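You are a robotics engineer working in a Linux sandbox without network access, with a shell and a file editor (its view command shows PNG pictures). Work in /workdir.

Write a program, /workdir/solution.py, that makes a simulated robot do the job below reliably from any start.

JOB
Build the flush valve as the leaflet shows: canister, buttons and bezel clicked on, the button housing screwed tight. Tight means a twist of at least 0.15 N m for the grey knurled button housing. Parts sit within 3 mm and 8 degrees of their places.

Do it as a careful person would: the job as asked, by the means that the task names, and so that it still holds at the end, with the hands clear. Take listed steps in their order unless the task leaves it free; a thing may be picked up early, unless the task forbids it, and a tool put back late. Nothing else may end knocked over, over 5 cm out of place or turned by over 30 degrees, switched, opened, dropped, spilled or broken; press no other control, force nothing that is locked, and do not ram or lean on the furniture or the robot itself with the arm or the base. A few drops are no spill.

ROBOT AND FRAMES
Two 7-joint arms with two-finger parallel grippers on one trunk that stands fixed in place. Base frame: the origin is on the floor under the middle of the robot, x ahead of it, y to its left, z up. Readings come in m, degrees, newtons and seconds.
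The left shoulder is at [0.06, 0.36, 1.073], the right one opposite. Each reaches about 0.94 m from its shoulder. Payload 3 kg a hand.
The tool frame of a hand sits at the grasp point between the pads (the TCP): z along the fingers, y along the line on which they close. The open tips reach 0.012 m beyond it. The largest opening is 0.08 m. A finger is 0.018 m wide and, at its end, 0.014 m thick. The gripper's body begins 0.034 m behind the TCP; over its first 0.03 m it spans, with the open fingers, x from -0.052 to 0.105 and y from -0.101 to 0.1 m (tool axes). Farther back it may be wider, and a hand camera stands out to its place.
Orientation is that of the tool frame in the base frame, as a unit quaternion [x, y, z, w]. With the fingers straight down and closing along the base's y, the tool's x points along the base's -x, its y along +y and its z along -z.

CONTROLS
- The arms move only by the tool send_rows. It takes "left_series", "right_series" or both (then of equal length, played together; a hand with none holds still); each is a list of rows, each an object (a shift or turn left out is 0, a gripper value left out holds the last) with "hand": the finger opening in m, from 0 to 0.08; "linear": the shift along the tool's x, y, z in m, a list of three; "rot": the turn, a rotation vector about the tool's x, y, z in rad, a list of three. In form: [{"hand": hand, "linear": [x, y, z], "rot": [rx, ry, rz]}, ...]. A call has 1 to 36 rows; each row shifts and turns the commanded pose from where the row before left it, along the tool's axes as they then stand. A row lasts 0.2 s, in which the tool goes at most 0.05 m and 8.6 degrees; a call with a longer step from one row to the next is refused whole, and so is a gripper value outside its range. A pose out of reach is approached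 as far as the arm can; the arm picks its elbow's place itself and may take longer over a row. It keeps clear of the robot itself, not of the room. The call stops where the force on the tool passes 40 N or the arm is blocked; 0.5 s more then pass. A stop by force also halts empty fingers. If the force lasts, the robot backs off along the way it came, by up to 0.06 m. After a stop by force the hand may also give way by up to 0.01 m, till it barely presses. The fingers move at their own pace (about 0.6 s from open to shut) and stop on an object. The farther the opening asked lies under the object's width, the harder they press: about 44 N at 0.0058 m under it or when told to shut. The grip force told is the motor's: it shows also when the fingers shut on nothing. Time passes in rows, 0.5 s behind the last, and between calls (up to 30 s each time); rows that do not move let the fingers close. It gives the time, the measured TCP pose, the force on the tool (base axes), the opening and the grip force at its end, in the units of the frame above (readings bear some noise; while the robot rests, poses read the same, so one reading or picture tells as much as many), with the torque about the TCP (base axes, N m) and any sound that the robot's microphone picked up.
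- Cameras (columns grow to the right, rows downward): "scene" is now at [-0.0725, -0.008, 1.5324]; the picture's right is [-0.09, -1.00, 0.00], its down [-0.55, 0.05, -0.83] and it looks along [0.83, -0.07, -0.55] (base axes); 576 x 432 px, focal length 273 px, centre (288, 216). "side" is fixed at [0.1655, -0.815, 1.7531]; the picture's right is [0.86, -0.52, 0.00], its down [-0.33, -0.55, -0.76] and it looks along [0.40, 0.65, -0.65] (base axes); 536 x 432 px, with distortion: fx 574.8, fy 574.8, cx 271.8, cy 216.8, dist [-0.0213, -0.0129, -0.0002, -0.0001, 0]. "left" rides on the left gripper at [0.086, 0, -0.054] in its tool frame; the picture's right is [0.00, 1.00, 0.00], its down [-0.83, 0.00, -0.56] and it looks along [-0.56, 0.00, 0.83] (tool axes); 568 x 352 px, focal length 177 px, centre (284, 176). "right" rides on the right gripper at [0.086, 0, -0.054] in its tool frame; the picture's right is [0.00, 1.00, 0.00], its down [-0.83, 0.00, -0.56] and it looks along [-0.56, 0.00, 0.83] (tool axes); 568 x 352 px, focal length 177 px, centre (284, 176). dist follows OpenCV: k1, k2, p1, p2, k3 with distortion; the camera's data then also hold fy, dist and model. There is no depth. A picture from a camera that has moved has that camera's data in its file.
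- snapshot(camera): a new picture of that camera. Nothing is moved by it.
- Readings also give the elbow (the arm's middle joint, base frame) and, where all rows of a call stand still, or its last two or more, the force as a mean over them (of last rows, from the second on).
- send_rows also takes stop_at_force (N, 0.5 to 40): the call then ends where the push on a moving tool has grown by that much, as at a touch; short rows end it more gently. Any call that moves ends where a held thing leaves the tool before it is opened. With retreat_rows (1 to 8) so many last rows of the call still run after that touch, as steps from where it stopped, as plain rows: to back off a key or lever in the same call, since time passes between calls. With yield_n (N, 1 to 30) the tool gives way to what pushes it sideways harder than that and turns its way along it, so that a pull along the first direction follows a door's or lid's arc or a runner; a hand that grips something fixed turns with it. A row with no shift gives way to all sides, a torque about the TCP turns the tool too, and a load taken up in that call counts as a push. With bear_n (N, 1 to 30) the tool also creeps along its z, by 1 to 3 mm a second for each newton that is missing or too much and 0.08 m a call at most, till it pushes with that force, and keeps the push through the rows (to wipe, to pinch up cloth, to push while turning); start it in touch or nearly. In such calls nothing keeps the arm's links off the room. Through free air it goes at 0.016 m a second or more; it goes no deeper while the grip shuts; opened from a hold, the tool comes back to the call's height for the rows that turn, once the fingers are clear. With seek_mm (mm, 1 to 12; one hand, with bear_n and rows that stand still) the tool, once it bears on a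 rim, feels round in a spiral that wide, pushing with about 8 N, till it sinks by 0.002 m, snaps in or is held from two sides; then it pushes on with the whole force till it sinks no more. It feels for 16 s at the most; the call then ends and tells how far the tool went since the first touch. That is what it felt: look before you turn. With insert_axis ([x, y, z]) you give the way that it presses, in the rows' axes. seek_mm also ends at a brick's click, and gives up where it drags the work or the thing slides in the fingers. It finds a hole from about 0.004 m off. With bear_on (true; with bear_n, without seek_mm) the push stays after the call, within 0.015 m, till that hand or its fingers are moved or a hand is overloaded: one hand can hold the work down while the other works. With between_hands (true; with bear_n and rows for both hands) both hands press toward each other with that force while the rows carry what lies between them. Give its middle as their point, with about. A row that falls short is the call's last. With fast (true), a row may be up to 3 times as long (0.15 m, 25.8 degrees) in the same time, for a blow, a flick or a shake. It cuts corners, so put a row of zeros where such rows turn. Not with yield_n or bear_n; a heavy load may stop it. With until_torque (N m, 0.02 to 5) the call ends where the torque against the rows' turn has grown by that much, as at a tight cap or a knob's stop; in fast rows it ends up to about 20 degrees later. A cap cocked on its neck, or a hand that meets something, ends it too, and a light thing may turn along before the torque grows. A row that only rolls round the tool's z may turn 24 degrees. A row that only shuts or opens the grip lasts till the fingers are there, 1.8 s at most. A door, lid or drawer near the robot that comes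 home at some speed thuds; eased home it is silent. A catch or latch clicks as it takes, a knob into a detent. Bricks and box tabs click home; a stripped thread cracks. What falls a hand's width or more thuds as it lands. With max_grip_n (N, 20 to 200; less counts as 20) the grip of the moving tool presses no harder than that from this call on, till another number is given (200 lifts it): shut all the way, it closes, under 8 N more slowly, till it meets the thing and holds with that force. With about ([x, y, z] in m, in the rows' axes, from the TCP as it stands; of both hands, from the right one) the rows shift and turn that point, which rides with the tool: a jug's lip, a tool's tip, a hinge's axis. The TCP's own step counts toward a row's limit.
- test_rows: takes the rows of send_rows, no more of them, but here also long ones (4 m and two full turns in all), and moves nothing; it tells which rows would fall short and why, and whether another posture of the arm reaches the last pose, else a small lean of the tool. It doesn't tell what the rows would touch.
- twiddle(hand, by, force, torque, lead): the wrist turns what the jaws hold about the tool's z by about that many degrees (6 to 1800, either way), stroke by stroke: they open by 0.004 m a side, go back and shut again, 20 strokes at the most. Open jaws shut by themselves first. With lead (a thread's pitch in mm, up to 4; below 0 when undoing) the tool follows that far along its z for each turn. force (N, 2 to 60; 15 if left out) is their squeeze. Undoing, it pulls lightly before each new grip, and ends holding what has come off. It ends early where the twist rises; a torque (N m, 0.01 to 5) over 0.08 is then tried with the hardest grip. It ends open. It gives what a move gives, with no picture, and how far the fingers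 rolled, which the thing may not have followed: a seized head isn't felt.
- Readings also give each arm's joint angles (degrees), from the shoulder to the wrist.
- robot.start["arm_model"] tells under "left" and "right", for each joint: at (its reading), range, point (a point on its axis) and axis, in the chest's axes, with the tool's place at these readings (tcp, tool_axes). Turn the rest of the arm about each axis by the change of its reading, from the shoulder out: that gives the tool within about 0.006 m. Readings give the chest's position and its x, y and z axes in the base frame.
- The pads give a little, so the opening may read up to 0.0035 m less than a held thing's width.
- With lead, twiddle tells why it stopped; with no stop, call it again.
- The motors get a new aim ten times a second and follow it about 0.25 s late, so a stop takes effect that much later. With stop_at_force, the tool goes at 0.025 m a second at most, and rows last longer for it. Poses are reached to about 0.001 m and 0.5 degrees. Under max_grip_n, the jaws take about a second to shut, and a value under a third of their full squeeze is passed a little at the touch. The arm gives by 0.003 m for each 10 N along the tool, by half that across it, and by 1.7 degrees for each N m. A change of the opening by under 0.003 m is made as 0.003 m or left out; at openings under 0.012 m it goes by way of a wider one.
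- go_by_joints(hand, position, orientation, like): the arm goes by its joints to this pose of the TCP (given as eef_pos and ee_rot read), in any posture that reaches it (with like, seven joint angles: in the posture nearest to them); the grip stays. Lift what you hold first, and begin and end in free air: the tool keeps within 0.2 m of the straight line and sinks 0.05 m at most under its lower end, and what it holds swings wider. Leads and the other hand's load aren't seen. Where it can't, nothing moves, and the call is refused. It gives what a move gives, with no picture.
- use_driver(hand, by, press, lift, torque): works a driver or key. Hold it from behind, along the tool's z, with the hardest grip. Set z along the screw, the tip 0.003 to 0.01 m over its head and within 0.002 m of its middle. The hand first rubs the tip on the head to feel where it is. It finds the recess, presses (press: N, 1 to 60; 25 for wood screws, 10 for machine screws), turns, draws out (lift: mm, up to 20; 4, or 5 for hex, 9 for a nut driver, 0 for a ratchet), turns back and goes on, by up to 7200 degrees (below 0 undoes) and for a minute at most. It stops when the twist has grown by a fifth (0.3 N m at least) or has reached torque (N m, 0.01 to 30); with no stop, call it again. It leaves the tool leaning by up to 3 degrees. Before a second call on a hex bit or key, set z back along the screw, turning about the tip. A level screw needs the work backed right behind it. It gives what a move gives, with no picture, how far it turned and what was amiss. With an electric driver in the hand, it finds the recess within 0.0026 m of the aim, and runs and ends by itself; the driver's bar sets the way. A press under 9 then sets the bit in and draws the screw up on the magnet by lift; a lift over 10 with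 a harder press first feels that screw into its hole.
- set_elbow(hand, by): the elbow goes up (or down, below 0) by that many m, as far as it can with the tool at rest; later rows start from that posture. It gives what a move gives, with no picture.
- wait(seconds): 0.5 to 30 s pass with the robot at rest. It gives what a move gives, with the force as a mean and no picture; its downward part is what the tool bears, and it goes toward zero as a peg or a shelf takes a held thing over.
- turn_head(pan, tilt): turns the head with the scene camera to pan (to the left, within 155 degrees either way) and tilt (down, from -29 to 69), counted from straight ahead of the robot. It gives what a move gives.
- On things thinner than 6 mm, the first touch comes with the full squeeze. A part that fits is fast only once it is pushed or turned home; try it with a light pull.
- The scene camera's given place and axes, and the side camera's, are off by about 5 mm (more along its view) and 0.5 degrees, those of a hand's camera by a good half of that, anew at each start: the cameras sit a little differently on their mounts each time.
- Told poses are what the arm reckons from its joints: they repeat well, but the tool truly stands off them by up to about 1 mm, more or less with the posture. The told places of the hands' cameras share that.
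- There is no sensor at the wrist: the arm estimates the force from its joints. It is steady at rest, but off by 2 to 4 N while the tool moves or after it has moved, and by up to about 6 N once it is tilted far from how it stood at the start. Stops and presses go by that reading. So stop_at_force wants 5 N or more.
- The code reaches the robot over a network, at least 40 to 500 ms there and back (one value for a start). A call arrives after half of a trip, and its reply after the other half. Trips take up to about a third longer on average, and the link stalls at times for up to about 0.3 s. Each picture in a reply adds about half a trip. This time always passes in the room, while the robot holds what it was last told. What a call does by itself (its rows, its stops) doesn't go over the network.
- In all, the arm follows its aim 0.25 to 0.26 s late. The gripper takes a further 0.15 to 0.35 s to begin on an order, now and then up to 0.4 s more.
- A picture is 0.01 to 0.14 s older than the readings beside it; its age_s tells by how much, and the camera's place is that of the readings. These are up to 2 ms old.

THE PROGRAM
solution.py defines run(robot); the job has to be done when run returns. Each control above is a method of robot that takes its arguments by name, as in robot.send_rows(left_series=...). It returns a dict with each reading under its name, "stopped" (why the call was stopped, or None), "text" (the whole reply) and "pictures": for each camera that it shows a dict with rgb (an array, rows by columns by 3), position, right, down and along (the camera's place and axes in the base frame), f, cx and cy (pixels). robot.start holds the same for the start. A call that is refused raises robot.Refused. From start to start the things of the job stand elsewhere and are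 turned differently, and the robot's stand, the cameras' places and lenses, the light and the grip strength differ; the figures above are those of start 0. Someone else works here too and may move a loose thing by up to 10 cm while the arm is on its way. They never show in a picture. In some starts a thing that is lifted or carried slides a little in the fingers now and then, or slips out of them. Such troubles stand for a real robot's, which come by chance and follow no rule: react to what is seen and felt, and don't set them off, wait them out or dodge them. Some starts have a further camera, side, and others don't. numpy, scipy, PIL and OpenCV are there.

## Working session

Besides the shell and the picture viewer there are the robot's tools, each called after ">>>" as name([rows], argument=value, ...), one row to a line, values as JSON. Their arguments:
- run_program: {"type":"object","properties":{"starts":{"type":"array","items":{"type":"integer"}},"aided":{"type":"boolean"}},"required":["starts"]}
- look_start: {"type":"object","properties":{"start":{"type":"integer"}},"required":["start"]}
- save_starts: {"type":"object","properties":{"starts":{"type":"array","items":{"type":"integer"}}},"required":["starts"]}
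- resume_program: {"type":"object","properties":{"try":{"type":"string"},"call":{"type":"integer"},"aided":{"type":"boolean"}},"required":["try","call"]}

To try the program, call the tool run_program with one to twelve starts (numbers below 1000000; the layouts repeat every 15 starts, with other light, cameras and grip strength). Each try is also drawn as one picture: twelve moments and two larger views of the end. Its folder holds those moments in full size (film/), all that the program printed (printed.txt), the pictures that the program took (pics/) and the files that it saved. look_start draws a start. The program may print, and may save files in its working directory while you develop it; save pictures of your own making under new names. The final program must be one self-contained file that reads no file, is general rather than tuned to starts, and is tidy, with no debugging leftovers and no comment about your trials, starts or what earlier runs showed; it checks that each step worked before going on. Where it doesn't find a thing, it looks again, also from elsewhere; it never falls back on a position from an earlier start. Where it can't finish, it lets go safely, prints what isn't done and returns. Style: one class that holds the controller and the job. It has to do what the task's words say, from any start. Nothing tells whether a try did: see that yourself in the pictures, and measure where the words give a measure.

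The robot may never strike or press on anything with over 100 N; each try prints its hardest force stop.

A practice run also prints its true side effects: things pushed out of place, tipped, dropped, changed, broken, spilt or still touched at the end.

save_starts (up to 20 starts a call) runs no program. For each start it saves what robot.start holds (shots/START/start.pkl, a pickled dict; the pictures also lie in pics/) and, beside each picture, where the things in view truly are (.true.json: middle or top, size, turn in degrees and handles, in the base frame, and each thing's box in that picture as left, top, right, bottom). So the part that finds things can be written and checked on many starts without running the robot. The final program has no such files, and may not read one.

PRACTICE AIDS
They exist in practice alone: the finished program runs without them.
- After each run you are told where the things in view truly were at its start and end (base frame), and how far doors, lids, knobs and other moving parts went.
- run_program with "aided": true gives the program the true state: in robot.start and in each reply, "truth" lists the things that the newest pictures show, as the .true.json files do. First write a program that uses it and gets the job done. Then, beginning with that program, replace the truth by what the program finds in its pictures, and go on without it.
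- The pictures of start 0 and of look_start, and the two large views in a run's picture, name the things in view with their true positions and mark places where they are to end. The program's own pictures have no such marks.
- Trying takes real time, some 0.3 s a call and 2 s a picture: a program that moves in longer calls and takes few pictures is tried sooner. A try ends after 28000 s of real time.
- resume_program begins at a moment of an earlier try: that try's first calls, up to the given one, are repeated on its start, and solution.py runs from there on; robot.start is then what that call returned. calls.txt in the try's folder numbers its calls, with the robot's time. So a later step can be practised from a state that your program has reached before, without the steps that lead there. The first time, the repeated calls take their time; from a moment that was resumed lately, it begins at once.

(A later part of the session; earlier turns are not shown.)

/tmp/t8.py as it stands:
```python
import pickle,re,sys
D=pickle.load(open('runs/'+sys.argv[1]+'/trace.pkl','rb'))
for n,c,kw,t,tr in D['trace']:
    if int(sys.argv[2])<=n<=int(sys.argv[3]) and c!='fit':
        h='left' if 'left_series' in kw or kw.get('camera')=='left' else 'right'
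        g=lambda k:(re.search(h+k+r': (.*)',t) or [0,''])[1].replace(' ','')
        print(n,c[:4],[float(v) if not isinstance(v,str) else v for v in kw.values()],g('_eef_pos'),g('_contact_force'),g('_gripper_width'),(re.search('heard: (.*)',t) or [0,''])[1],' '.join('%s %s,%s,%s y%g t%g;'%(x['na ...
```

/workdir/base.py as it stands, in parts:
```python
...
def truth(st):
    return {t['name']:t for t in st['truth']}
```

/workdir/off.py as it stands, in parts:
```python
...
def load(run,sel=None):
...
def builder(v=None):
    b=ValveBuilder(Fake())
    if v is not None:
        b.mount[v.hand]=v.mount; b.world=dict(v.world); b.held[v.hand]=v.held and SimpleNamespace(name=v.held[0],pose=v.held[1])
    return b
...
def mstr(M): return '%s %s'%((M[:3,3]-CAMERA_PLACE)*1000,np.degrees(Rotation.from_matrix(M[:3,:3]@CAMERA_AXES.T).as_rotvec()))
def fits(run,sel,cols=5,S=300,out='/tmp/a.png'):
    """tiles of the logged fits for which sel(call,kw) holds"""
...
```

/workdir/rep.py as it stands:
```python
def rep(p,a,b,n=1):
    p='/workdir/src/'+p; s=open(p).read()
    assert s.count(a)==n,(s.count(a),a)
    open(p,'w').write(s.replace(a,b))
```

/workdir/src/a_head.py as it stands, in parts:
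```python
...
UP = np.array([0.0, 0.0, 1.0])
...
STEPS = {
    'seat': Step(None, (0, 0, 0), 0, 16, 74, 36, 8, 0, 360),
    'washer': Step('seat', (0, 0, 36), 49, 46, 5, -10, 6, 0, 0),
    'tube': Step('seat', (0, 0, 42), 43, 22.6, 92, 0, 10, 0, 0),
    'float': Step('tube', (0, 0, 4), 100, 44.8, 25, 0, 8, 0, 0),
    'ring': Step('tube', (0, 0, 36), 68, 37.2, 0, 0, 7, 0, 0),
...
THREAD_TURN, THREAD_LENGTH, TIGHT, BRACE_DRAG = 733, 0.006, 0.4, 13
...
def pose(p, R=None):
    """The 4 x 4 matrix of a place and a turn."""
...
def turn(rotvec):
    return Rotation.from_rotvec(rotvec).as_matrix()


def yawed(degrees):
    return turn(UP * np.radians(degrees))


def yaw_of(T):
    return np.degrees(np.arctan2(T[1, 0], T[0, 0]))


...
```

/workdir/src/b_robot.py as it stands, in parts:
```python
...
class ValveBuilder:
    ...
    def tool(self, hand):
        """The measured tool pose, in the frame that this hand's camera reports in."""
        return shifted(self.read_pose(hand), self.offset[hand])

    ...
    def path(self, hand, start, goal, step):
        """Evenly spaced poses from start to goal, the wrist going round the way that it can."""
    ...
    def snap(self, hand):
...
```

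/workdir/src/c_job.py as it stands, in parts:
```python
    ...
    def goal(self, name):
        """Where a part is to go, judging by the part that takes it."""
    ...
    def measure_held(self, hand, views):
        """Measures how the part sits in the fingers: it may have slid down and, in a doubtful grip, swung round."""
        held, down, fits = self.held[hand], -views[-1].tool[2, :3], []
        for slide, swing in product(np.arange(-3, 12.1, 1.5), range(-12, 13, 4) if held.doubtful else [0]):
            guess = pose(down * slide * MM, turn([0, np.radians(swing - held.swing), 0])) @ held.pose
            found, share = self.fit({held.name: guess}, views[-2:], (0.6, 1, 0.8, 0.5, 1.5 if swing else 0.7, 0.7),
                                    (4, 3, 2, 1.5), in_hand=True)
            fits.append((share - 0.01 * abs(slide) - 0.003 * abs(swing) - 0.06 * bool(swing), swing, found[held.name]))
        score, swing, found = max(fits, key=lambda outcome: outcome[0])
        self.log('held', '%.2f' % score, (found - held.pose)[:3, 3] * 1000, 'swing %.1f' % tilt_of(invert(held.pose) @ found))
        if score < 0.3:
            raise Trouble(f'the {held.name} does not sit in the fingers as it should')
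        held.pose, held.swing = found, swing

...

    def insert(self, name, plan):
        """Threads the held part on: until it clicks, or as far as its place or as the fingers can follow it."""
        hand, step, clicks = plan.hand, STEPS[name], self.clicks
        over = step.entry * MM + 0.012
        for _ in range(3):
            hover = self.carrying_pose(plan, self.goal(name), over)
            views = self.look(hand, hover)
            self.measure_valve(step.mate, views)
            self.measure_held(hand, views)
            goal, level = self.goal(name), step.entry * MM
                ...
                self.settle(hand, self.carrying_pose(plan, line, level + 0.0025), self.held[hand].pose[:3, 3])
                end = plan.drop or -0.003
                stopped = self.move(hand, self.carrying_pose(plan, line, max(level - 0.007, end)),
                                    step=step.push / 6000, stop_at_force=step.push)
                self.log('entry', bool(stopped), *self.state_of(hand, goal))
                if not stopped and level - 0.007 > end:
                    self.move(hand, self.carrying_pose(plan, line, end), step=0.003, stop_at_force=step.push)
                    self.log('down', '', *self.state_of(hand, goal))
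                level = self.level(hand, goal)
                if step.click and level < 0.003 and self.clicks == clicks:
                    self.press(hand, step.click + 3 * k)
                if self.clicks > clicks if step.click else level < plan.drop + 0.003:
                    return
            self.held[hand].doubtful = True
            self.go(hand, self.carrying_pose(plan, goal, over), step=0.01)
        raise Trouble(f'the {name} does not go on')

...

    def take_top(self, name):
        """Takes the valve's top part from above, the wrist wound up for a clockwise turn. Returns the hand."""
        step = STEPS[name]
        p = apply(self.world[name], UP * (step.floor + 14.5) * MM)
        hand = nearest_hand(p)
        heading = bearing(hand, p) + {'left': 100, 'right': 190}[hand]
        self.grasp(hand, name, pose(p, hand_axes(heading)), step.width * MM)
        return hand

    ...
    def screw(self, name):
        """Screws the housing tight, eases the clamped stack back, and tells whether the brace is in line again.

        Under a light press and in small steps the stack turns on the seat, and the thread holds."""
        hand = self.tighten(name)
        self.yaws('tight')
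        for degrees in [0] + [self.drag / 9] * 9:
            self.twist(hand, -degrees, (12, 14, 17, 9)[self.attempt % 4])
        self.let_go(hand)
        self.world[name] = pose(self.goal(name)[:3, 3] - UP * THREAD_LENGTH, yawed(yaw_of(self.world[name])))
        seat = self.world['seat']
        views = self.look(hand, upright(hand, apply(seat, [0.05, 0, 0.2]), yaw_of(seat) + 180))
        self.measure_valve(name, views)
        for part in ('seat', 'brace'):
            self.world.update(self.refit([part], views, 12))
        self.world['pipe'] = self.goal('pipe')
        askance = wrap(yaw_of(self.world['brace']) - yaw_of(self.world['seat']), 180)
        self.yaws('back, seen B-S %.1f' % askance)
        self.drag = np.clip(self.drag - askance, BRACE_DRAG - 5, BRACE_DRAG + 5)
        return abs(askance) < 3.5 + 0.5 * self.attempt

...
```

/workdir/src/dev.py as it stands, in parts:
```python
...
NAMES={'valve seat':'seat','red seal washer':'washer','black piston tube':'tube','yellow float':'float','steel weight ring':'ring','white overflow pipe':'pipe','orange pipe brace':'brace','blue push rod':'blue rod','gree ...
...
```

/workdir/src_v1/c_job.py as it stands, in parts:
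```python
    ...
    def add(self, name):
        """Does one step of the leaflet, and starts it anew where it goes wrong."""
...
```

```bash
cd /workdir && for r in 019 020 022 030 033 050; do python sm.py $r | grep " housing \(left\|right\)" | sed 's/.*H\.\([0-9]*\)/H\1/; s/.* h\.[0-9]* \([oX]\)/\1/' | cut -c1-50; done | tr '\n' '|' | cut -c1-3000; echo; python sm.py 050 | grep "##\|X\|swing\|<[a-ln-z]" | cut -c1-330
```

```text
o v0.68 POP SNAP .73 .94 g47.3 .71 .92 g47.1 turne|o v0.52 .76 .89 g47.4 POP SNAP .67 .83 g47.4 .45 .|o v0.36 POP SNAP .62 .88 g47.5 .66 .90 g47.5 turne|o POP v0.39 SNAP .56 .81 g47.3 POP SNAP .61 .73 g4|o v0.74 .76 .95 g47.3 POP SNAP .74 .92 g47.3 .71 .|o v0.63 .65 .83 g47.1 .61 .77 g47.1 POP SNAP .57 .|o v0.21 POP SNAP .72 .92 g47.3 POP SNAP .72 .94 g4|302/578s housing left p0 0 -70 7 d0 .86 g47.3 <mov|363/651s housing left p5 5 -80 -24 d0 .90 g47.3 <m|o v0.69 POP SNAP .71 .96 g47.4 .74 .93 g47.4 turne|o v-0.06 .77 .92 g47.5 .83 .94 g47.3 .85 .93 g47.5|o v0.53 .75 .95 g47.3 .78 .94 g47.3 .74 .90 g47.3 |o v0.89 .54 .77 g47.5 .62 .81 g47.3 turned 742.8|o v0.23 .79 .91 g47.5 POP .75 .92 g47.4 .72 .93 g4|o v0.57 .66 .92 g47.6 .74 .93 g47.3 .75 .92 g47.3 |246/587s housing left p0 0 10 41 d0 .92 g47.4 THUD|o v0.85 .73 .93 g47.3 .70 .89 g47.3 turned 745.7|o v0.67 POP SNAP .57 .72 g47.3 .62 .76 g47.3 .62 .|o v0.47 .76 .95 .95 .95 .94 .94 .94 .94 g47.3 POP |o v0.05 .69 .94 .93 .94 .93 .94 .93 .93 g47.3 POP |o v0.98 .77 .93 .93 .93 .93 .91 .92 .91 g47.5 .81 |o v0.96 .71 .85 .88 .88 .87 .87 .88 .87 g47.3 POP |o v0.2 .72 .91 .90 .90 .90 .90 .90 .90 g47.3 POP S|o v0.6 POP SNAP .59 .70 .70 .71 .71 .71 .71 .70 g4|o v0.67 .71 .85 .85 .85 .86 .86 .85 .85 g47.5 POP |o v0.44 POP .48 .91 .91 .90 .91 .91 .91 .92 g47.3 |H89 o v0.48 POP SNAP .63 g47.3 .66 g47.6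 .71 g47.6|H92 o v0.51 .66 g47.2 POP SNAP .64 g47.5 .67 g47.2|H93 o v0.41 .74 g47.4 .76 g47.4 .67 g47.4 turned 7|H91 o v0.45 POP SNAP .62 g47.2 .58 g47.2 .57 g47.6|H86 o v0.07 .73 g47.6 POP SNAP .63 g47.3 turned 74|H92 o v1.03 .75 g47.5 .78 g47.5 POP SNAP .73 g47.3|H94 o v0.55 .71 g47.1 .73 g47.3 POP SNAP .64 g47.3|H91 o v0.82 .77 g47.3 .83 g47.1 .82 g47.3 turned 7|H91 o v0.51 .72 g47.3 POP SNAP .71 g47.3 turned 74|H91 o v0.35 .76 g47.1 .79 g47.3 POP SNAP .70 g47.1|H87 o v0.79 POP SNAP .55 g47.1 POP SNAP .46 g47.3 |H82 o v0.45 .52 g47.3 .61 g47.3 turned 742.4 <yaws|H96 o v0.35 POP SNAP .71 g47.3 .73 g47.3 .76 g47.0|H93 o v0.36 .74 g47.3 POP SNAP .72 g47.5 .72 g47.3|H83 o v0.3 .58 g47.3 POP .55 g47.1 SNAP turned 750|H83 [ 0.42 -0.14  4.18] swing 0.6 o v0.72 POP SNAP|H92 o v0.5 .65 g47.5 .68 g47.2 .75 g47.5 turned 74|239/472s housing left p0 0 -50 -3 d0 .03 <the hous|H89 o v0.62 POP SNAP .57 g47.3 POP SNAP .60 g47.4 |H62 o POP v5.77 X X X X X X X X X X .24 .18 .19 .2|H91 o v0.86 .71 g47.3 POP SNAP .63 g47.3 .66 g47.5|H87 o v-0.01 POP SNAP .65 g47.5 .68 g47.2 turned 7|H89 o v0.77 .82 g47.3 .83 g47.3 .74 g47.3 turned 7|

## runs/050_start176
138/270s ring left p0 0 -40 0 d22 .51 g35.5 THUD <the ring slipped out of the fingers> <moved ring [ 0.  0. -4.] yaw 0> .91 .15 .30 .23 .24 .20 <found ring [640.5 134.6 740. ] yaw -0.0 tilt 0.0>
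215/404s pipe right p0 0 0 -68 d0 .85 g29.1 .64 .58 h.85 H.85 X X X X o v29.77 X o v-0.34 .47
293/535s housing left p0 0 -40 -6 d0 .84 .27 g47.3 .64 .76 h.87 H.87 o v0.79 POP SNAP .55 g47.1 POP SNAP .46 g47.3 .47 g47.3 turned 750.1 <yaws tight | true S -85 H-C 56 B-S -11> .38 .26 .29 .33 .40 .34 .20 .16 .24 .19 .13 .14 .21 .11 .41 <the valve is not where it was> .35 .36 .38 .56 .42 .47 .57 .21 .17 .22 .19 .22 .24 <found 
## runs/050_start177
220/431s housing left p0 0 30 40 d0 .72 g47.3 .58 .69 h.82 H.82 o v0.45 .52 g47.3 .61 g47.3 turned 742.4 <yaws tight | true S -124 H-C -11 B-S -8> .62 <yaws back, seen B-S 1.4 | true S -123 H-C -11 B-S 2>
## runs/050_start178
217/408s housing left p0 0 -60 0 d0 .90 g47.0 .69 .78 h.96 H.96 o v0.35 POP SNAP .71 g47.3 .73 g47.3 .76 g47.0 turned 744.4 <yaws tight | true S -63 H-C 67 B-S -9> .71 <yaws back, seen B-S 1.5 | true S -62 H-C 67 B-S 2>
320/592s green rod right p5 5 0 3 d2 .88 .88 g8.8 .83 h.57 H.96 X X o v1.68 .81
## runs/050_start179
233/425s housing left p0 0 -60 -24 d0 .92 g47.3 .71 .81 h.93 H.93 o v0.36 .74 g47.3 POP SNAP .72 g47.5 .72 g47.3 turned 742.8 <yaws tight | true S -101 H-C -8 B-S -7> .77 <yaws back, seen B-S 3.2 | true S -101 H-C -6 B-S 4>
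## runs/050_start180
246/446s housing left p0 0 40 42 d0 .78 g47.1 .63 .72 h.83 H.83 o v0.3 .58 g47.3 POP .55 g47.1 SNAP turned 750.0 <yaws tight | true S -123 H-C 13 B-S -8> .63 <yaws back, seen B-S 0.9 | true S -123 H-C 14 B-S 3>
## runs/050_start181
222/443s housing left p0 0 -30 21 d0 .86 .27 g47.4 .60 .75 h.31 H.83 [ 0.42 -0.14  4.18] swing 0.6 o v0.72 POP SNAP .65 g47.2 .65 g47.4 turned 750.1 <yaws tight | true S -58 H-C 35 B-S -12> .75 <yaws back, seen B-S -0.5 | true S -57 H-C 36 B-S -1>
## runs/050_start182
224/414s housing left p0 0 -30 -10 d0 .91 .31 g47.2 .66 .76 h.92 H.92 o v0.5 .65 g47.5 .68 g47.2 .75 g47.5 turned 747.9 <yaws tight | true S -84 H-C 7 B-S -10> .70 <yaws back, seen B-S 0.6 | true S -83 H-C 8 B-S 0>
## runs/050_start183
94/207s float left p0 0 10 4 d43 .68 g43.0 THUD <the float slipped out of the fingers> <moved float [ 6. -1. -5.] yaw 17> .00 .81 .20 .13 .26 .24 .32 .32 .41 .40 .24 .23 .24 <found float [743.6 105.  740. ] yaw 1.3 tilt 0.0>
239/472s housing left p0 0 -50 -3 d0 .03 <the housing is not where it was> .78 .21 .17 .21 .25 .22 .26 .18 .22 <found housing [604.3 358.4 740. ] yaw -99.7 tilt 0.0>
254/500s housing left p0 0 -60 3 d0 .81 g47.4 .64 .68 h.89 H.89 o v0.62 POP SNAP .57 g47.3 POP SNAP .60 g47.4 .59 g47.4 turned 751.8 <yaws tight | true S -79 H-C 14 B-S -11> .60 <yaws back, seen B-S -1.4 | true S -76 H-C 14 B-S -2>
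## runs/050_start184
121/274s ring left p0 0 0 -1 d22 <moved ring [-26. -75.   0.] yaw -13> .48 <the ring is not where it was> .90 .67 .27 .33 .25 .26 <found ring [575.2   0.6 740. ] yaw 0.0 tilt 0.0>
216/467s brace left p0 0 -84 -71 d0 .57 .40 g44.1 .80 .86 h.20 H.45 [-0.58 -0.05  4.94] swing 0.6 o v1.17 .92 .91 .59
244/521s housing left p0 0 20 59 d0 .94 g47.3 .77 .85 h.62 H.62 o POP v5.77 X X X X X X X X X X .24 .18 .19 .25 .24 .27 .25 .22 .26 .20 .28 .28 .27 .28 .30 <the valve is not where it was> <moved housing [-8.  8. -1.] yaw -11> <moved housing [ 17.  46. -52.] yaw -1> <there was no free spot for the housing> .26 .27 .30 .28 .28 .25
## runs/050_start185
244/470s housing left p0 0 -20 -54 d0 .94 g47.2 .72 .82 h.91 H.91 o v0.86 .71 g47.3 POP SNAP .63 g47.3 .66 g47.5 turned 749.3 <yaws tight | true S -126 H-C -11 B-S -8> .42 <yaws back, seen B-S -3.4 | true S -122 H-C -11 B-S 0>
349/658s green rod right p5 5 0 5 d2 .93 g8.7 .80 h.40 H.82 [ 0.1   0.09 -2.36] swing 0.1 o v1.84 .94
376/703s blue rod right p10 10 0 2 d2 .95 g11.6 .79 h.63 H.97 [-0.2   0.12 -2.27] swing 0.1 o v2.77 .92
## runs/050_start186
136/277s ring left p0 0 0 1 d22 .67 <moved ring [ 43. -28.   0.] yaw 0> <moved ring [ 23. -15.   0.] yaw -4> g0.0 <the fingers did not shut on the ring> .81 .31 .65 .29 .27 .22 <found ring [643.1  63.7 740. ] yaw -0.0 tilt 0.0>
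263/502s housing left p0 0 40 50 d0 .94 g47.2 .76 .83 h.87 H.87 o v-0.01 POP SNAP .65 g47.5 .68 g47.2 turned 742.8 <yaws tight | true S -110 H-C 9 B-S -7> .69 <yaws back, seen B-S 1.1 | true S -107 H-C 9 B-S 1>
## runs/050_start187
61/150s washer right p10 10 0 -1 d10 .87 g45.8 .64 h.79 H.79 X X o v9.42 <moved washer [ 1. -1. -9.] yaw 0> .84 .44
143/293s ring right p5 5 0 -5 d21 <moved ring [  3. -86.   0.] yaw 18> .13 <the ring is not where it was> .79 .79 .33 .31 .25 .22 .21 <found ring [580.7  10.8 740. ] yaw 0.0 tilt 0.0>
268/525s housing left p5 5 -40 -14 d0 .84 g47.3 .66 .72 h.89 H.89 o v0.77 .82 g47.3 .83 g47.3 .74 g47.3 turned 743.1 <yaws tight | true S -96 H-C 5 B-S -8> .73 <yaws back, seen B-S 0.9 | true S -93 H-C 6 B-S 0>
375/720s green rod right p5 5 0 -4 d2 .88 .81 g8.8 .82 h.88 H.90 X X o v1.92 .92
```

```bash
cd /workdir && cat > /tmp/h5.py <<'EOF'
exec(open('/workdir/off.py').read())
import collections
res=collections.defaultdict(list)
for d in sorted(glob.glob('/workdir/runs/050*')):
    D=pickle.load(open(d+'/trace.pkl','rb')); seen=set(); truth={n:tr for n,c,kw,t,tr in D['trace'] if c!='fit' and tr}
    for n,c,kw,_,_ in D['trace']:
        if c=='fit' and kw['kw'].get('in_hand') and n not in seen:
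            seen.add(n); V,_=load(d,lambda i,k:k in kw['views']); views=[V[k] for k in kw['views']]; v=views[-1]
            name,P=kw['held'][v.hand]; x=[x for x in truth[n] if NAMES.get(x['name'])==name]
            if not x: continue
            row=[]
            for vs in (views,views[-1:]):
                b=builder(v); b.mount=kw['mount']; b.world=kw['world']; b.log=lambda *a:None
                b.held[v.hand]=SimpleNamespace(name=name,pose=P,doubtful=False,swing=0)
                try: b.measure_held(v.hand,vs)
                except Trouble: row+=[99,99]; continue
                T=v.tool@b.held[v.hand].pose
                row+=[(T[2,3]-x[0]['foot_top_z'][0])*1000,np.linalg.norm((T-v.tool@P)[:2,3])*1000]
            res[name].append((d[-3:],n,(((v.tool@P)[2,3]-x[0]['foot_top_z'][0])*1000),*row))
for name,v in res.items():
    a=np.array([x[2:] for x in v]); print(name,len(v),'median',np.median(a,0),'max',np.abs(a).max(0))
    for x in v:
        if max(map(abs,x[2:]))>2.5: print('    ',x[:2],np.array(x[2:]))
EOF
time python /tmp/h5.py
```

```text
washer 12 median [0.02 0.31 0.16 0.32 0.16] max [1.   1.17 0.35 1.16 0.32]
tube 12 median [-0.13 -0.01  0.3  -0.01  0.31] max [0.63 0.77 0.68 1.63 0.69]
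float 12 median [0.1  0.28 0.48 0.51 0.26] max [0.72 1.19 0.77 2.57 0.45]
     ('184', 115) [0.24 0.33 0.74 2.57 0.35]
ring 12 median [0.16 0.2  0.31 0.24 0.23] max [0.6  2.26 0.68 1.89 0.39]
canister 12 median [0.1  0.27 0.25 0.21 0.27] max [0.68 1.71 0.6  1.67 0.61]
pipe 12 median [0.2  0.22 0.31 0.19 0.2 ] max [0.64 1.36 0.73 1.34 0.69]
brace 12 median [0.41 0.75 0.2  0.78 0.25] max [6.32 2.06 0.62 1.48 0.55]
     ('184', 235) [6.32 1.38 0.62 1.48 0.43]
housing 12 median [0.35 0.79 0.24 0.85 0.17] max [6.24 6.86 0.44 1.18 0.48]
     ('181', 241) [4.58 0.4  0.44 0.46 0.45]
     ('184', 263) [6.24 6.86 0.04 0.98 0.11]
green rod 11 median [-0.    1.21  0.19  1.19  0.12] max [1.41 2.34 0.38 2.2  0.61]
blue rod 11 median [0.14 1.6  0.22 1.56 0.17] max [0.6  2.22 0.31 2.18 0.32]
small button 11 median [-0.24  0.45  0.16  0.42  0.15] max [0.78 1.16 0.27 7.77 0.68]
     ('176', 512) [-0.17 -0.05  0.08 -7.77  0.68]
large button 11 median [-0.09  0.57  0.14  0.55  0.14] max [0.86 1.12 0.34 0.99 0.19]
bezel 11 median [0.17 0.6  0.14 0.63 0.16] max [1.1  1.44 0.54 1.48 0.47]
real	1m2.079s
user	1m1.222s
sys	0m0.742s
```

```bash
cd /workdir && cat > /tmp/e.py <<'EOF'
import sys; sys.path.insert(0,'/workdir')
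from rep import rep
rep('c_job.py','''                level = self.level(hand, goal)
                if step.click and level < 0.003 and self.clicks == clicks:
''','''                if name == 'housing' and self.caught(hand, goal):
                    return
                level = self.level(hand, goal)
                if step.click and level < 0.003 and self.clicks == clicks:
''')
rep('c_job.py','''    def insert(self, name, plan):
''','''    def caught(self, hand, goal):
        """Whether the housing is past the rim and on its thread, though it may have slid down in the fingers."""
        if self.level(hand, goal) > 0.008:
            self.measure_held(hand, [self.snap(hand)])
        return self.level(hand, goal) <= 0.008

    def insert(self, name, plan):
''')
rep('c_job.py','''    def take_top(self, name):
        """Takes the valve's top part from above, the wrist wound up for a clockwise turn. Returns the hand."""
        step = STEPS[name]
''','''    def on_thread(self, name):
        """The housing's pose, as far down as it has been turned."""
        sunk = THREAD_LENGTH * min(self.turned / THREAD_TURN, 1)
        return pose(self.goal(name)[:3, 3] - UP * sunk, yawed(yaw_of(self.world[name])))

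    def take_top(self, name):
        """Takes the housing from above, the wrist wound up for a clockwise turn. Returns the hand."""
        step, self.world[name] = STEPS[name], self.on_thread(name)
''')
rep('c_job.py','''        self.world[name] = pose(self.goal(name)[:3, 3] - UP * THREAD_LENGTH, yawed(yaw_of(self.world[name])))
''','''        self.world[name] = self.on_thread(name)
''')
rep('c_job.py','''        held, down, fits = self.held[hand], -views[-1].tool[2, :3], []
''','''        held, down, fits = self.held[hand], -views[-1].tool[2, :3], []
''')
EOF
python /tmp/e.py; grep -n "fit\|yaws\|note" runs/050_start176/log.txt | awk -F'[][ ]' '$2>=300 && $2<=440' | cut -c1-230 | head -50
```

```text
206:[310 560s]     fit ['seat', 'washer', 'tube', 'float', 'ring', 'canister', 'pipe', 'brace']  3 d [-0.1  -0.5  -0.47] r [-0.    0.   -0.76] share 0.64
207:[310 560s]     fit ['canister']  3 d [ 0.    0.01 -0.13] r [-0.  0.  0.] share 0.76
208:[310 560s]     fit ['housing'] H 2 d [-0.1  -0.39 -0.47] r [-0.03  0.29  0.32] share 0.87
219:[326 591s]     fit ['seat', 'washer', 'tube', 'float', 'ring', 'canister', 'pipe', 'brace', 'housing']  3 d [ 0.63  0.24 -0.68] r [-0.    0.   -0.41] share 0.55
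228:[343 626s]     fit ['seat', 'washer', 'tube', 'float', 'ring', 'canister', 'pipe', 'brace', 'housing']  3 d [ 0.09  0.24 -0.1 ] r [-0.    0.    0.02] share 0.46
235:[359 656s]     fit ['seat', 'washer', 'tube', 'float', 'ring', 'canister', 'pipe', 'brace', 'housing']  3 d [-0.01 -0.01 -0.35] r [-0.   -0.   -0.04] share 0.47
253:[376 681s] note yaws tight | true S -85 H-C 56 B-S -11
264:[393 703s]     fit ['seat', 'washer', 'tube', 'float', 'ring', 'canister', 'pipe', 'brace', 'housing']  2 d [ 1.26 -0.02  0.04] r [ 0.   -0.   -0.98] share 0.38
265:[393 703s]     fit ['seat', 'washer', 'tube', 'float', 'ring', 'canister', 'pipe', 'brace', 'housing']  2 d [ 1.27 -0.05  0.  ] r [ 0.    0.   -1.41] share 0.26
266:[393 703s]     fit ['seat', 'washer', 'tube', 'float', 'ring', 'canister', 'pipe', 'brace', 'housing']  2 d [ 1.34 -0.24  0.  ] r [-0.   -0.   -1.02] share 0.29
267:[393 703s]     fit ['seat', 'washer', 'tube', 'float', 'ring', 'canister', 'pipe', 'brace', 'housing']  2 d [ 1.46 -0.03  0.  ] r [ 0.   -0.   -1.47] share 0.33
268:[393 703s]     fit ['seat', 'washer', 'tube', 'float', 'ring', 'canister', 'pipe', 'brace', 'housing']  2 d [1.62 0.14 0.  ] r [-0.   -0.   -1.18] share 0.40
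269:[393 703s]     fit ['seat', 'washer', 'tube', 'float', 'ring', 'canister', 'pipe', 'brace', 'housing']  2 d [2.3  1.92 0.  ] r [-0.   -0.   -4.01] share 0.34
270:[393 703s]     fit ['seat', 'washer', 'tube', 'float', 'ring', 'canister', 'pipe', 'brace', 'housing']  2 d [ 0.26  0.56 -0.  ] r [ 0.    0.   -0.03] share 0.20
271:[393 703s]     fit ['seat', 'washer', 'tube', 'float', 'ring', 'canister', 'pipe', 'brace', 'housing']  2 d [0.77 0.6  0.  ] r [-0.    0.   -0.65] share 0.16
272:[393 703s]     fit ['seat', 'washer', 'tube', 'float', 'ring', 'canister', 'pipe', 'brace', 'housing']  2 d [ 0.15  0.02 -0.  ] r [ 0.   -0.   -1.22] share 0.24
273:[393 703s]     fit ['seat', 'washer', 'tube', 'float', 'ring', 'canister', 'pipe', 'brace', 'housing']  2 d [ 0.14  0.14 -0.  ] r [ 0.    0.   -0.75] share 0.19
274:[393 703s]     fit ['seat', 'washer', 'tube', 'float', 'ring', 'canister', 'pipe', 'brace', 'housing']  2 d [-0.33  0.22 -0.  ] r [-0.   -0.   -0.03] share 0.13
275:[393 703s]     fit ['seat', 'washer', 'tube', 'float', 'ring', 'canister', 'pipe', 'brace', 'housing']  2 d [ 1.01  0.73 -0.  ] r [ 0.   -0.   -1.81] share 0.14
276:[393 703s]     fit ['seat', 'washer', 'tube', 'float', 'ring', 'canister', 'pipe', 'brace', 'housing']  2 d [-0.13  0.65  0.  ] r [ 0.   -0.   -0.14] share 0.21
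277:[393 703s]     fit ['seat', 'washer', 'tube', 'float', 'ring', 'canister', 'pipe', 'brace', 'housing']  2 d [ 0.3   0.07 -0.  ] r [ 0.   -0.    0.06] share 0.11
278:[393 703s]     fit ['seat', 'washer', 'tube', 'float', 'ring', 'canister', 'pipe', 'brace', 'housing']  2 d [ 0.08 -0.25  0.99] r [-0.   -0.   -0.21] share 0.41
279:[393 703s] note the valve is not where it was
281:[402 727s]     fit ['seat', 'washer', 'tube', 'float', 'ring', 'canister', 'pipe', 'brace', 'housing']  4 d [ 0.73  0.86 -0.  ] r [-0.   -0.   -0.17] share 0.35
282:[402 727s]     fit ['seat', 'washer', 'tube', 'float', 'ring', 'canister', 'pipe', 'brace', 'housing']  4 d [ 0.76  0.85 -0.  ] r [-0.    0.   -0.63] share 0.36
283:[402 727s]     fit ['seat', 'washer', 'tube', 'float', 'ring', 'canister', 'pipe', 'brace', 'housing']  4 d [ 0.86  1.03 -0.  ] r [-0.    0.   -0.07] share 0.38
284:[402 727s]     fit ['seat', 'washer', 'tube', 'float', 'ring', 'canister', 'pipe', 'brace', 'housing']  4 d [1.08 1.03 0.  ] r [-0.    0.   -0.36] share 0.56
285:[402 727s]     fit ['seat', 'washer', 'tube', 'float', 'ring', 'canister', 'pipe', 'brace', 'housing']  4 d [1.1  1.15 0.  ] r [-0.    0.   -2.02] share 0.42
286:[402 727s]     fit ['seat', 'washer', 'tube', 'float', 'ring', 'canister', 'pipe', 'brace', 'housing']  4 d [1.08 0.98 0.  ] r [-0.    0.   -2.32] share 0.47
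287:[402 727s]     fit ['seat', 'washer', 'tube', 'float', 'ring', 'canister', 'pipe', 'brace', 'housing']  4 d [1.02 0.93 0.  ] r [-0.    0.   -0.24] share 0.57
288:[402 727s]     fit ['seat', 'washer', 'tube', 'float', 'ring', 'canister', 'pipe', 'brace', 'housing']  4 d [-0.24  0.28  0.  ] r [-0.    0.   -0.77] share 0.21
289:[402 727s]     fit ['seat', 'washer', 'tube', 'float', 'ring', 'canister', 'pipe', 'brace', 'housing']  4 d [0.06 0.5  0.  ] r [ 0.    0.   -1.26] share 0.17
290:[402 727s]     fit ['seat', 'washer', 'tube', 'float', 'ring', 'canister', 'pipe', 'brace', 'housing']  4 d [ 0.01  0.29 -0.  ] r [0.   0.   0.23] share 0.22
291:[402 727s]     fit ['seat', 'washer', 'tube', 'float', 'ring', 'canister', 'pipe', 'brace', 'housing']  4 d [0.18 0.6  0.  ] r [ 0.   -0.   -0.51] share 0.19
292:[402 727s]     fit ['seat', 'washer', 'tube', 'float', 'ring', 'canister', 'pipe', 'brace', 'housing']  3 d [0.21 0.02 0.  ] r [-0.   -0.   -0.11] share 0.22
293:[402 727s]     fit ['seat', 'washer', 'tube', 'float', 'ring', 'canister', 'pipe', 'brace', 'housing']  3 d [ 0.46 -0.02 -0.  ] r [-0.   -0.   -1.46] share 0.24
295:[402 727s] note found seat [722.9  -3.4 740. ] yaw -84.3 tilt 0.0
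296:[409 746s]     fit ['seat', 'washer', 'tube', 'float', 'ring', 'canister', 'pipe', 'brace', 'housing']  3 d [ 0.34 -0.21  0.66] r [-0.   0.  -0.5] share 0.31
297:[409 746s]     fit ['seat', 'washer', 'tube', 'float', 'ring', 'canister', 'pipe', 'brace', 'housing']  3 d [0.54 0.03 0.  ] r [-0.    0.   -0.43] share 0.24
298:[409 746s]     fit ['seat', 'washer', 'tube', 'float', 'ring', 'canister', 'pipe', 'brace', 'housing']  3 d [0.64 0.24 0.  ] r [ 0.    0.   -0.51] share 0.24
299:[409 746s]     fit ['seat', 'washer', 'tube', 'float', 'ring', 'canister', 'pipe', 'brace', 'housing']  3 d [0.88 0.37 0.  ] r [ 0.   -0.   -0.52] share 0.29
300:[409 746s]     fit ['seat', 'washer', 'tube', 'float', 'ring', 'canister', 'pipe', 'brace', 'housing']  3 d [0.92 0.24 0.  ] r [-0.    0.   -0.02] share 0.32
301:[409 746s]     fit ['seat', 'washer', 'tube', 'float', 'ring', 'canister', 'pipe', 'brace', 'housing']  3 d [0.89 0.71 0.  ] r [ 0.    0.   -1.78] share 0.29
302:[409 746s]     fit ['seat', 'washer', 'tube', 'float', 'ring', 'canister', 'pipe', 'brace', 'housing']  3 d [0.66 0.09 0.  ] r [ 0.  0. -0.] share 0.19
303:[409 746s]     fit ['seat', 'washer', 'tube', 'float', 'ring', 'canister', 'pipe', 'brace', 'housing']  3 d [-0.01  0.05 -0.  ] r [ 0.   -0.   -0.08] share 0.14
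304:[409 746s]     fit ['seat', 'washer', 'tube', 'float', 'ring', 'canister', 'pipe', 'brace', 'housing']  3 d [-0.11 -0.18  0.  ] r [-0.  0.  0.] share 0.18
305:[409 746s]     fit ['seat', 'washer', 'tube', 'float', 'ring', 'canister', 'pipe', 'brace', 'housing']  3 d [-0.19 -0.37 -0.  ] r [0.  0.  0.4] share 0.16
306:[409 746s]     fit ['seat', 'washer', 'tube', 'float', 'ring', 'canister', 'pipe', 'brace', 'housing']  3 d [-0.29 -0.89  0.  ] r [-0.   -0.   -0.44] share 0.10
307:[409 746s]     fit ['seat', 'washer', 'tube', 'float', 'ring', 'canister', 'pipe', 'brace', 'housing']  3 d [-0.36  0.47 -0.  ] r [ 0.    0.   -0.09] share 0.14
308:[409 746s]     fit ['seat', 'washer', 'tube', 'float', 'ring', 'canister', 'pipe', 'brace', 'housing']  3 d [0.43 0.09 0.  ] r [ 0.    0.   -0.19] share 0.17
```

```bash
cd /workdir && cat > /tmp/f1.py <<'EOF'
exec(open('/workdir/off.py').read())
run=sys.argv[1]; calls=[int(a) for a in sys.argv[2:]]; seen=set()
def sel(n,kw):
    ok=n in calls and n not in seen and 'seat' in kw['things']; 
    if ok: seen.add(n)
    return ok
fits(run,sel,cols=3,S=420)
EOF
python /tmp/f1.py 050_start176 343 393 409; python /tmp/t8.py 050_start176 393 393 housing canister seat brace pipe;python /tmp/t8.py 050_start176 343 343 housing canister seat brace pipe;  grep "yaws\|note" runs/050_start176/log.txt | cut -c1-200; cat runs/050_start176/printed.txt
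```

```text
393 snap ['left']     valsea 725,-19,740 y-84 t0; whipip 730,-61,762 y6 t0; orabra 727,-31,861 y96 t0; blucan 724,-2,776 y-144 t0; grehou 724,-2,871 y-88 t0;
343 snap ['left']     valsea 724,-20,740 y-85 t0; whipip 728,-62,762 y3 t0; orabra 724,-33,859 y93 t2; blucan 723,-4,776 y-147 t0; grehou 723,-4,873 y177 t0;
[82 176s] note moved washer [  0.   0. -11.] yaw 0
[136 268s] note moved float [  2.   0. -42.] yaw 2
[152 295s] note the ring slipped out of the fingers
[153 297s] note moved ring [ 0.  0. -4.] yaw 0
[161 311s] note found ring [640.5 134.6 740. ] yaw -0.0 tilt 0.0
[183 354s] note moved ring [  1.   0. -21.] yaw 1
[376 681s] note yaws tight | true S -85 H-C 56 B-S -11
[393 703s] note the valve is not where it was
[402 727s] note found seat [722.9  -3.4 740. ] yaw -84.3 tilt 0.0
[422 772s] note yaws tight | true S -86 H-C 54 B-S -12
[439 794s] note yaws back, seen B-S 0.7 | true S -86 H-C 55 B-S -1
ring: the ring slipped out of the fingers
housing: the valve is not where it was
The flush valve is built.
done 1020.6 4 0
```

View /tmp/a.png

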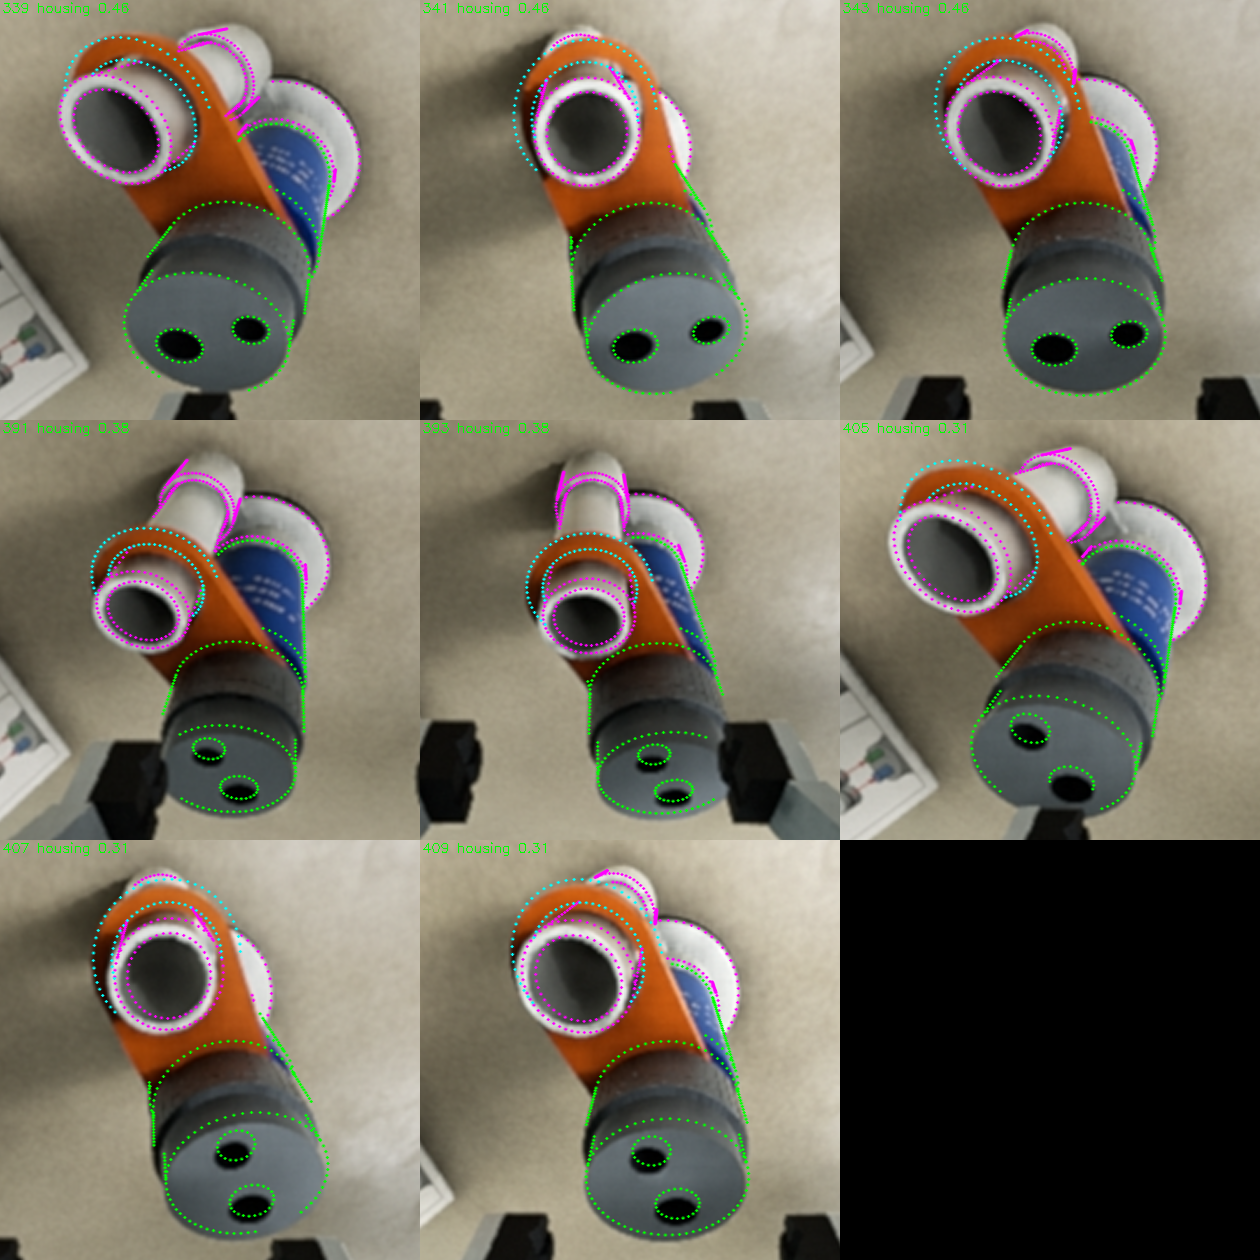

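```bash
cd /workdir && cat > /tmp/d1.py <<'EOF'
exec(open('/workdir/off.py').read())
for run in sys.argv[1:]:
  for d in sorted(glob.glob('runs/'+run)):
    D=pickle.load(open(d+'/trace.pkl','rb')); print(d); last=None
    for v in D['views']:
        w=v['world']; t=v['truth']
        if 'canister' in w and w['canister'][2,3]>.77:
            s=' '.join('%s %s'%(n[:4],np.round((w[n]-t[n])[:3,3]*1000,1)) for n in('seat','canister','pipe','housing') if n in w and n in t and (n=='seat' or w[n][2,3]>.755))+' '+v['hand'][0]+mstr(v['mount'])
            if s!=last: print(v['n'],s)
            last=s
EOF
python /tmp/d1.py 050_start176 | cut -c1-200
```

```text
runs/050_start176
218 seat [-1.6  0.1  0.1] cani [-1.9  0.1  0.1] r[2.02 0.49 2.64] [-0.09 -0.06 -0.06]
231 seat [-1.6  0.1  0.1] cani [-1.9  0.1  0.1] r[2.02 0.48 2.26] [-0.09 -0.06 -0.06]
266 seat [-2.   0.6  0.3] cani [-1.3  0.4  0.1] pipe [ 0.1  1.1 -0.1] r[2.02 0.48 2.42] [-0.09 -0.06 -0.06]
269 seat [-2.   0.6  0.3] cani [-1.3  0.4  0.1] pipe [1.1 0.2 0.3] l[-1.59  0.1  -0.13] [-0.01 -0.06  0.3 ]
280 seat [-2.   0.6  0.3] cani [-1.3  0.4  0.1] pipe [1.1 0.2 0.3] l[-1.58  0.1   0.59] [-0.01 -0.06  0.3 ]
293 seat [-1.4  0.7  0.3] cani [-0.6  0.7  0.1] pipe [0.5 0.1 0.3] l[-1.58  0.09 -0.01] [-0.01 -0.06  0.3 ]
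306 seat [-1.4  0.7  0.3] cani [-0.6  0.7  0.1] pipe [0.5 0.1 0.3] l[-1.58  0.1   0.58] [-0.01 -0.06  0.3 ]
322 seat [-1.5  0.2  0.3] cani [-0.7  0.2 -0.1] pipe [-0.4 -0.5  0.3] hous [0.1 0.2 0.7] l[-1.58  0.09  0.11] [-0.01 -0.06  0.3 ]
339 seat [-0.9  0.5  0.3] cani [-1.  -0.6 -0.1] pipe [-0.2 -0.3  0.3] hous [ 0.6 -0.2  2.5] l[-1.58  0.09 -0.56] [-0.01 -0.06  0.3 ]
355 seat [-0.5 -0.3  0.3] cani [-1.9 -2.3 -0.1] pipe [-1.  -1.   0.3] hous [-0.8  0.5  2.6] l[-1.58  0.09 -0.66] [-0.01 -0.06  0.3 ]
391 seat [-1.5 -0.3  0.3] cani [-1.9 -2.4 -0.1] pipe [-2.1 -1.   0.3] hous [-1.9 -2.4 -0.1] l[-1.58  0.09 -1.01] [-0.01 -0.06  0.3 ]
396 seat [-1.5 -0.3  0.3] cani [-1.9 -2.4 -0.1] pipe [-2.1 -1.   0.3] hous [-1.9 -2.4 -0.1] r[2.02 0.48 2.42] [-0.09 -0.06 -0.06]
405 seat [-0.5  0.7  0. ] cani [-0.9 -1.4 -0.3] pipe [-1.3 -0.1  0. ] hous [-0.9 -1.4 -0.3] l[-1.58  0.09 -1.01] [-0.01 -0.06  0.3 ]
437 seat [0.1 0.8 0. ] cani [-0.8 -0.2 -0.3] pipe [0.9 1.1 0. ] hous [-0.8 -0.2 -0.3] l[-1.57  0.08  0.24] [-0.01 -0.06  0.3 ]
442 seat [ 0.8 -1.   0. ] cani [-0.3 -0.6 -0.3] pipe [-2.2 -1.   0. ] hous [-0.1  0.3 -0.5] r[2.02 0.48 2.42] [-0.09 -0.06 -0.06]
454 seat [ 0.8 -1.   0. ] cani [-0.3 -0.6 -0.3] pipe [-2.2 -1.   0. ] hous [-0.1  0.3 -0.5] r[2.02 0.48 1.75] [-0.09 -0.06 -0.06]
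466 seat [ 0.1 -0.7  0. ] cani [-1.1 -0.2 -0.3] pipe [-2.3 -0.6  0. ] hous [-1.3  0.2  0.1] r[2.02 0.48 2.81] [-0.09 -0.06 -0.06]
482 seat [ 0.1 -0.7  0. ] cani [-1.1 -0.2 -0.3] pipe [-2.3 -0.6  0. ] hous [-1.3  0.2  0.1] r[2.02 0.48 1.93] [-0.09 -0.06 -0.06]
494 seat [ 0.2 -0.5  0. ] cani [-0.9 -0.  -0.3] pipe [-2.3 -0.4  0. ] hous [-1.2  0.3  0.2] r[2.02 0.48 2.7 ] [-0.09 -0.06 -0.06]
508 seat [ 0.2 -0.5  0. ] cani [-0.9 -0.  -0.3] pipe [-2.3 -0.4  0. ] hous [-1.2  0.3  0.2] r[2.02 0.48 2.72] [-0.09 -0.06 -0.06]
523 seat [ 0.2 -0.5  0. ] cani [-0.9 -0.1 -0.3] pipe [-2.2 -0.5  0. ] hous [-1.1  0.2  0.1] r[2.02 0.48 2.6 ] [-0.09 -0.06 -0.06]
534 seat [ 0.2 -0.5  0. ] cani [-0.9 -0.1 -0.3] pipe [-2.2 -0.5  0. ] hous [-1.1  0.2  0.1] r[2.02 0.48 3.03] [-0.09 -0.06 -0.06]
548 seat [ 0.1 -0.5  0. ] cani [-1.  -0.  -0.3] pipe [-1.9 -0.4  0. ] hous [-1.2  0.3 -0. ] r[2.02 0.48 2.64] [-0.09 -0.06 -0.06]
560 seat [ 0.1 -0.5  0. ] cani [-1.  -0.  -0.3] pipe [-1.9 -0.4  0. ] hous [-1.2  0.3 -0. ] r[2.02 0.48 2.91] [-0.09 -0.06 -0.06]
```

```bash
cd /workdir && cat > /tmp/e.py <<'EOF'
import sys; sys.path.insert(0,'/workdir')
from rep import rep
rep('c_job.py','''        """The housing's pose, as far down as it has been turned."""
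        sunk = THREAD_LENGTH * min(self.turned / THREAD_TURN, 1)
        return pose(self.goal(name)[:3, 3] - UP * sunk, yawed(yaw_of(self.world[name])))
''','''        """The housing's pose where the hand left it, as far down as it has been turned."""
        T, sunk = self.world[name], THREAD_LENGTH * min(self.turned / THREAD_TURN, 1)
        return pose([*T[:2, 3], self.goal(name)[2, 3] - sunk], yawed(yaw_of(T)))
''')
EOF
python /tmp/e.py; python final.py /workdir/final_v2.py && ./mk.sh x4
```

```text
lines 1535 over 120: []
```

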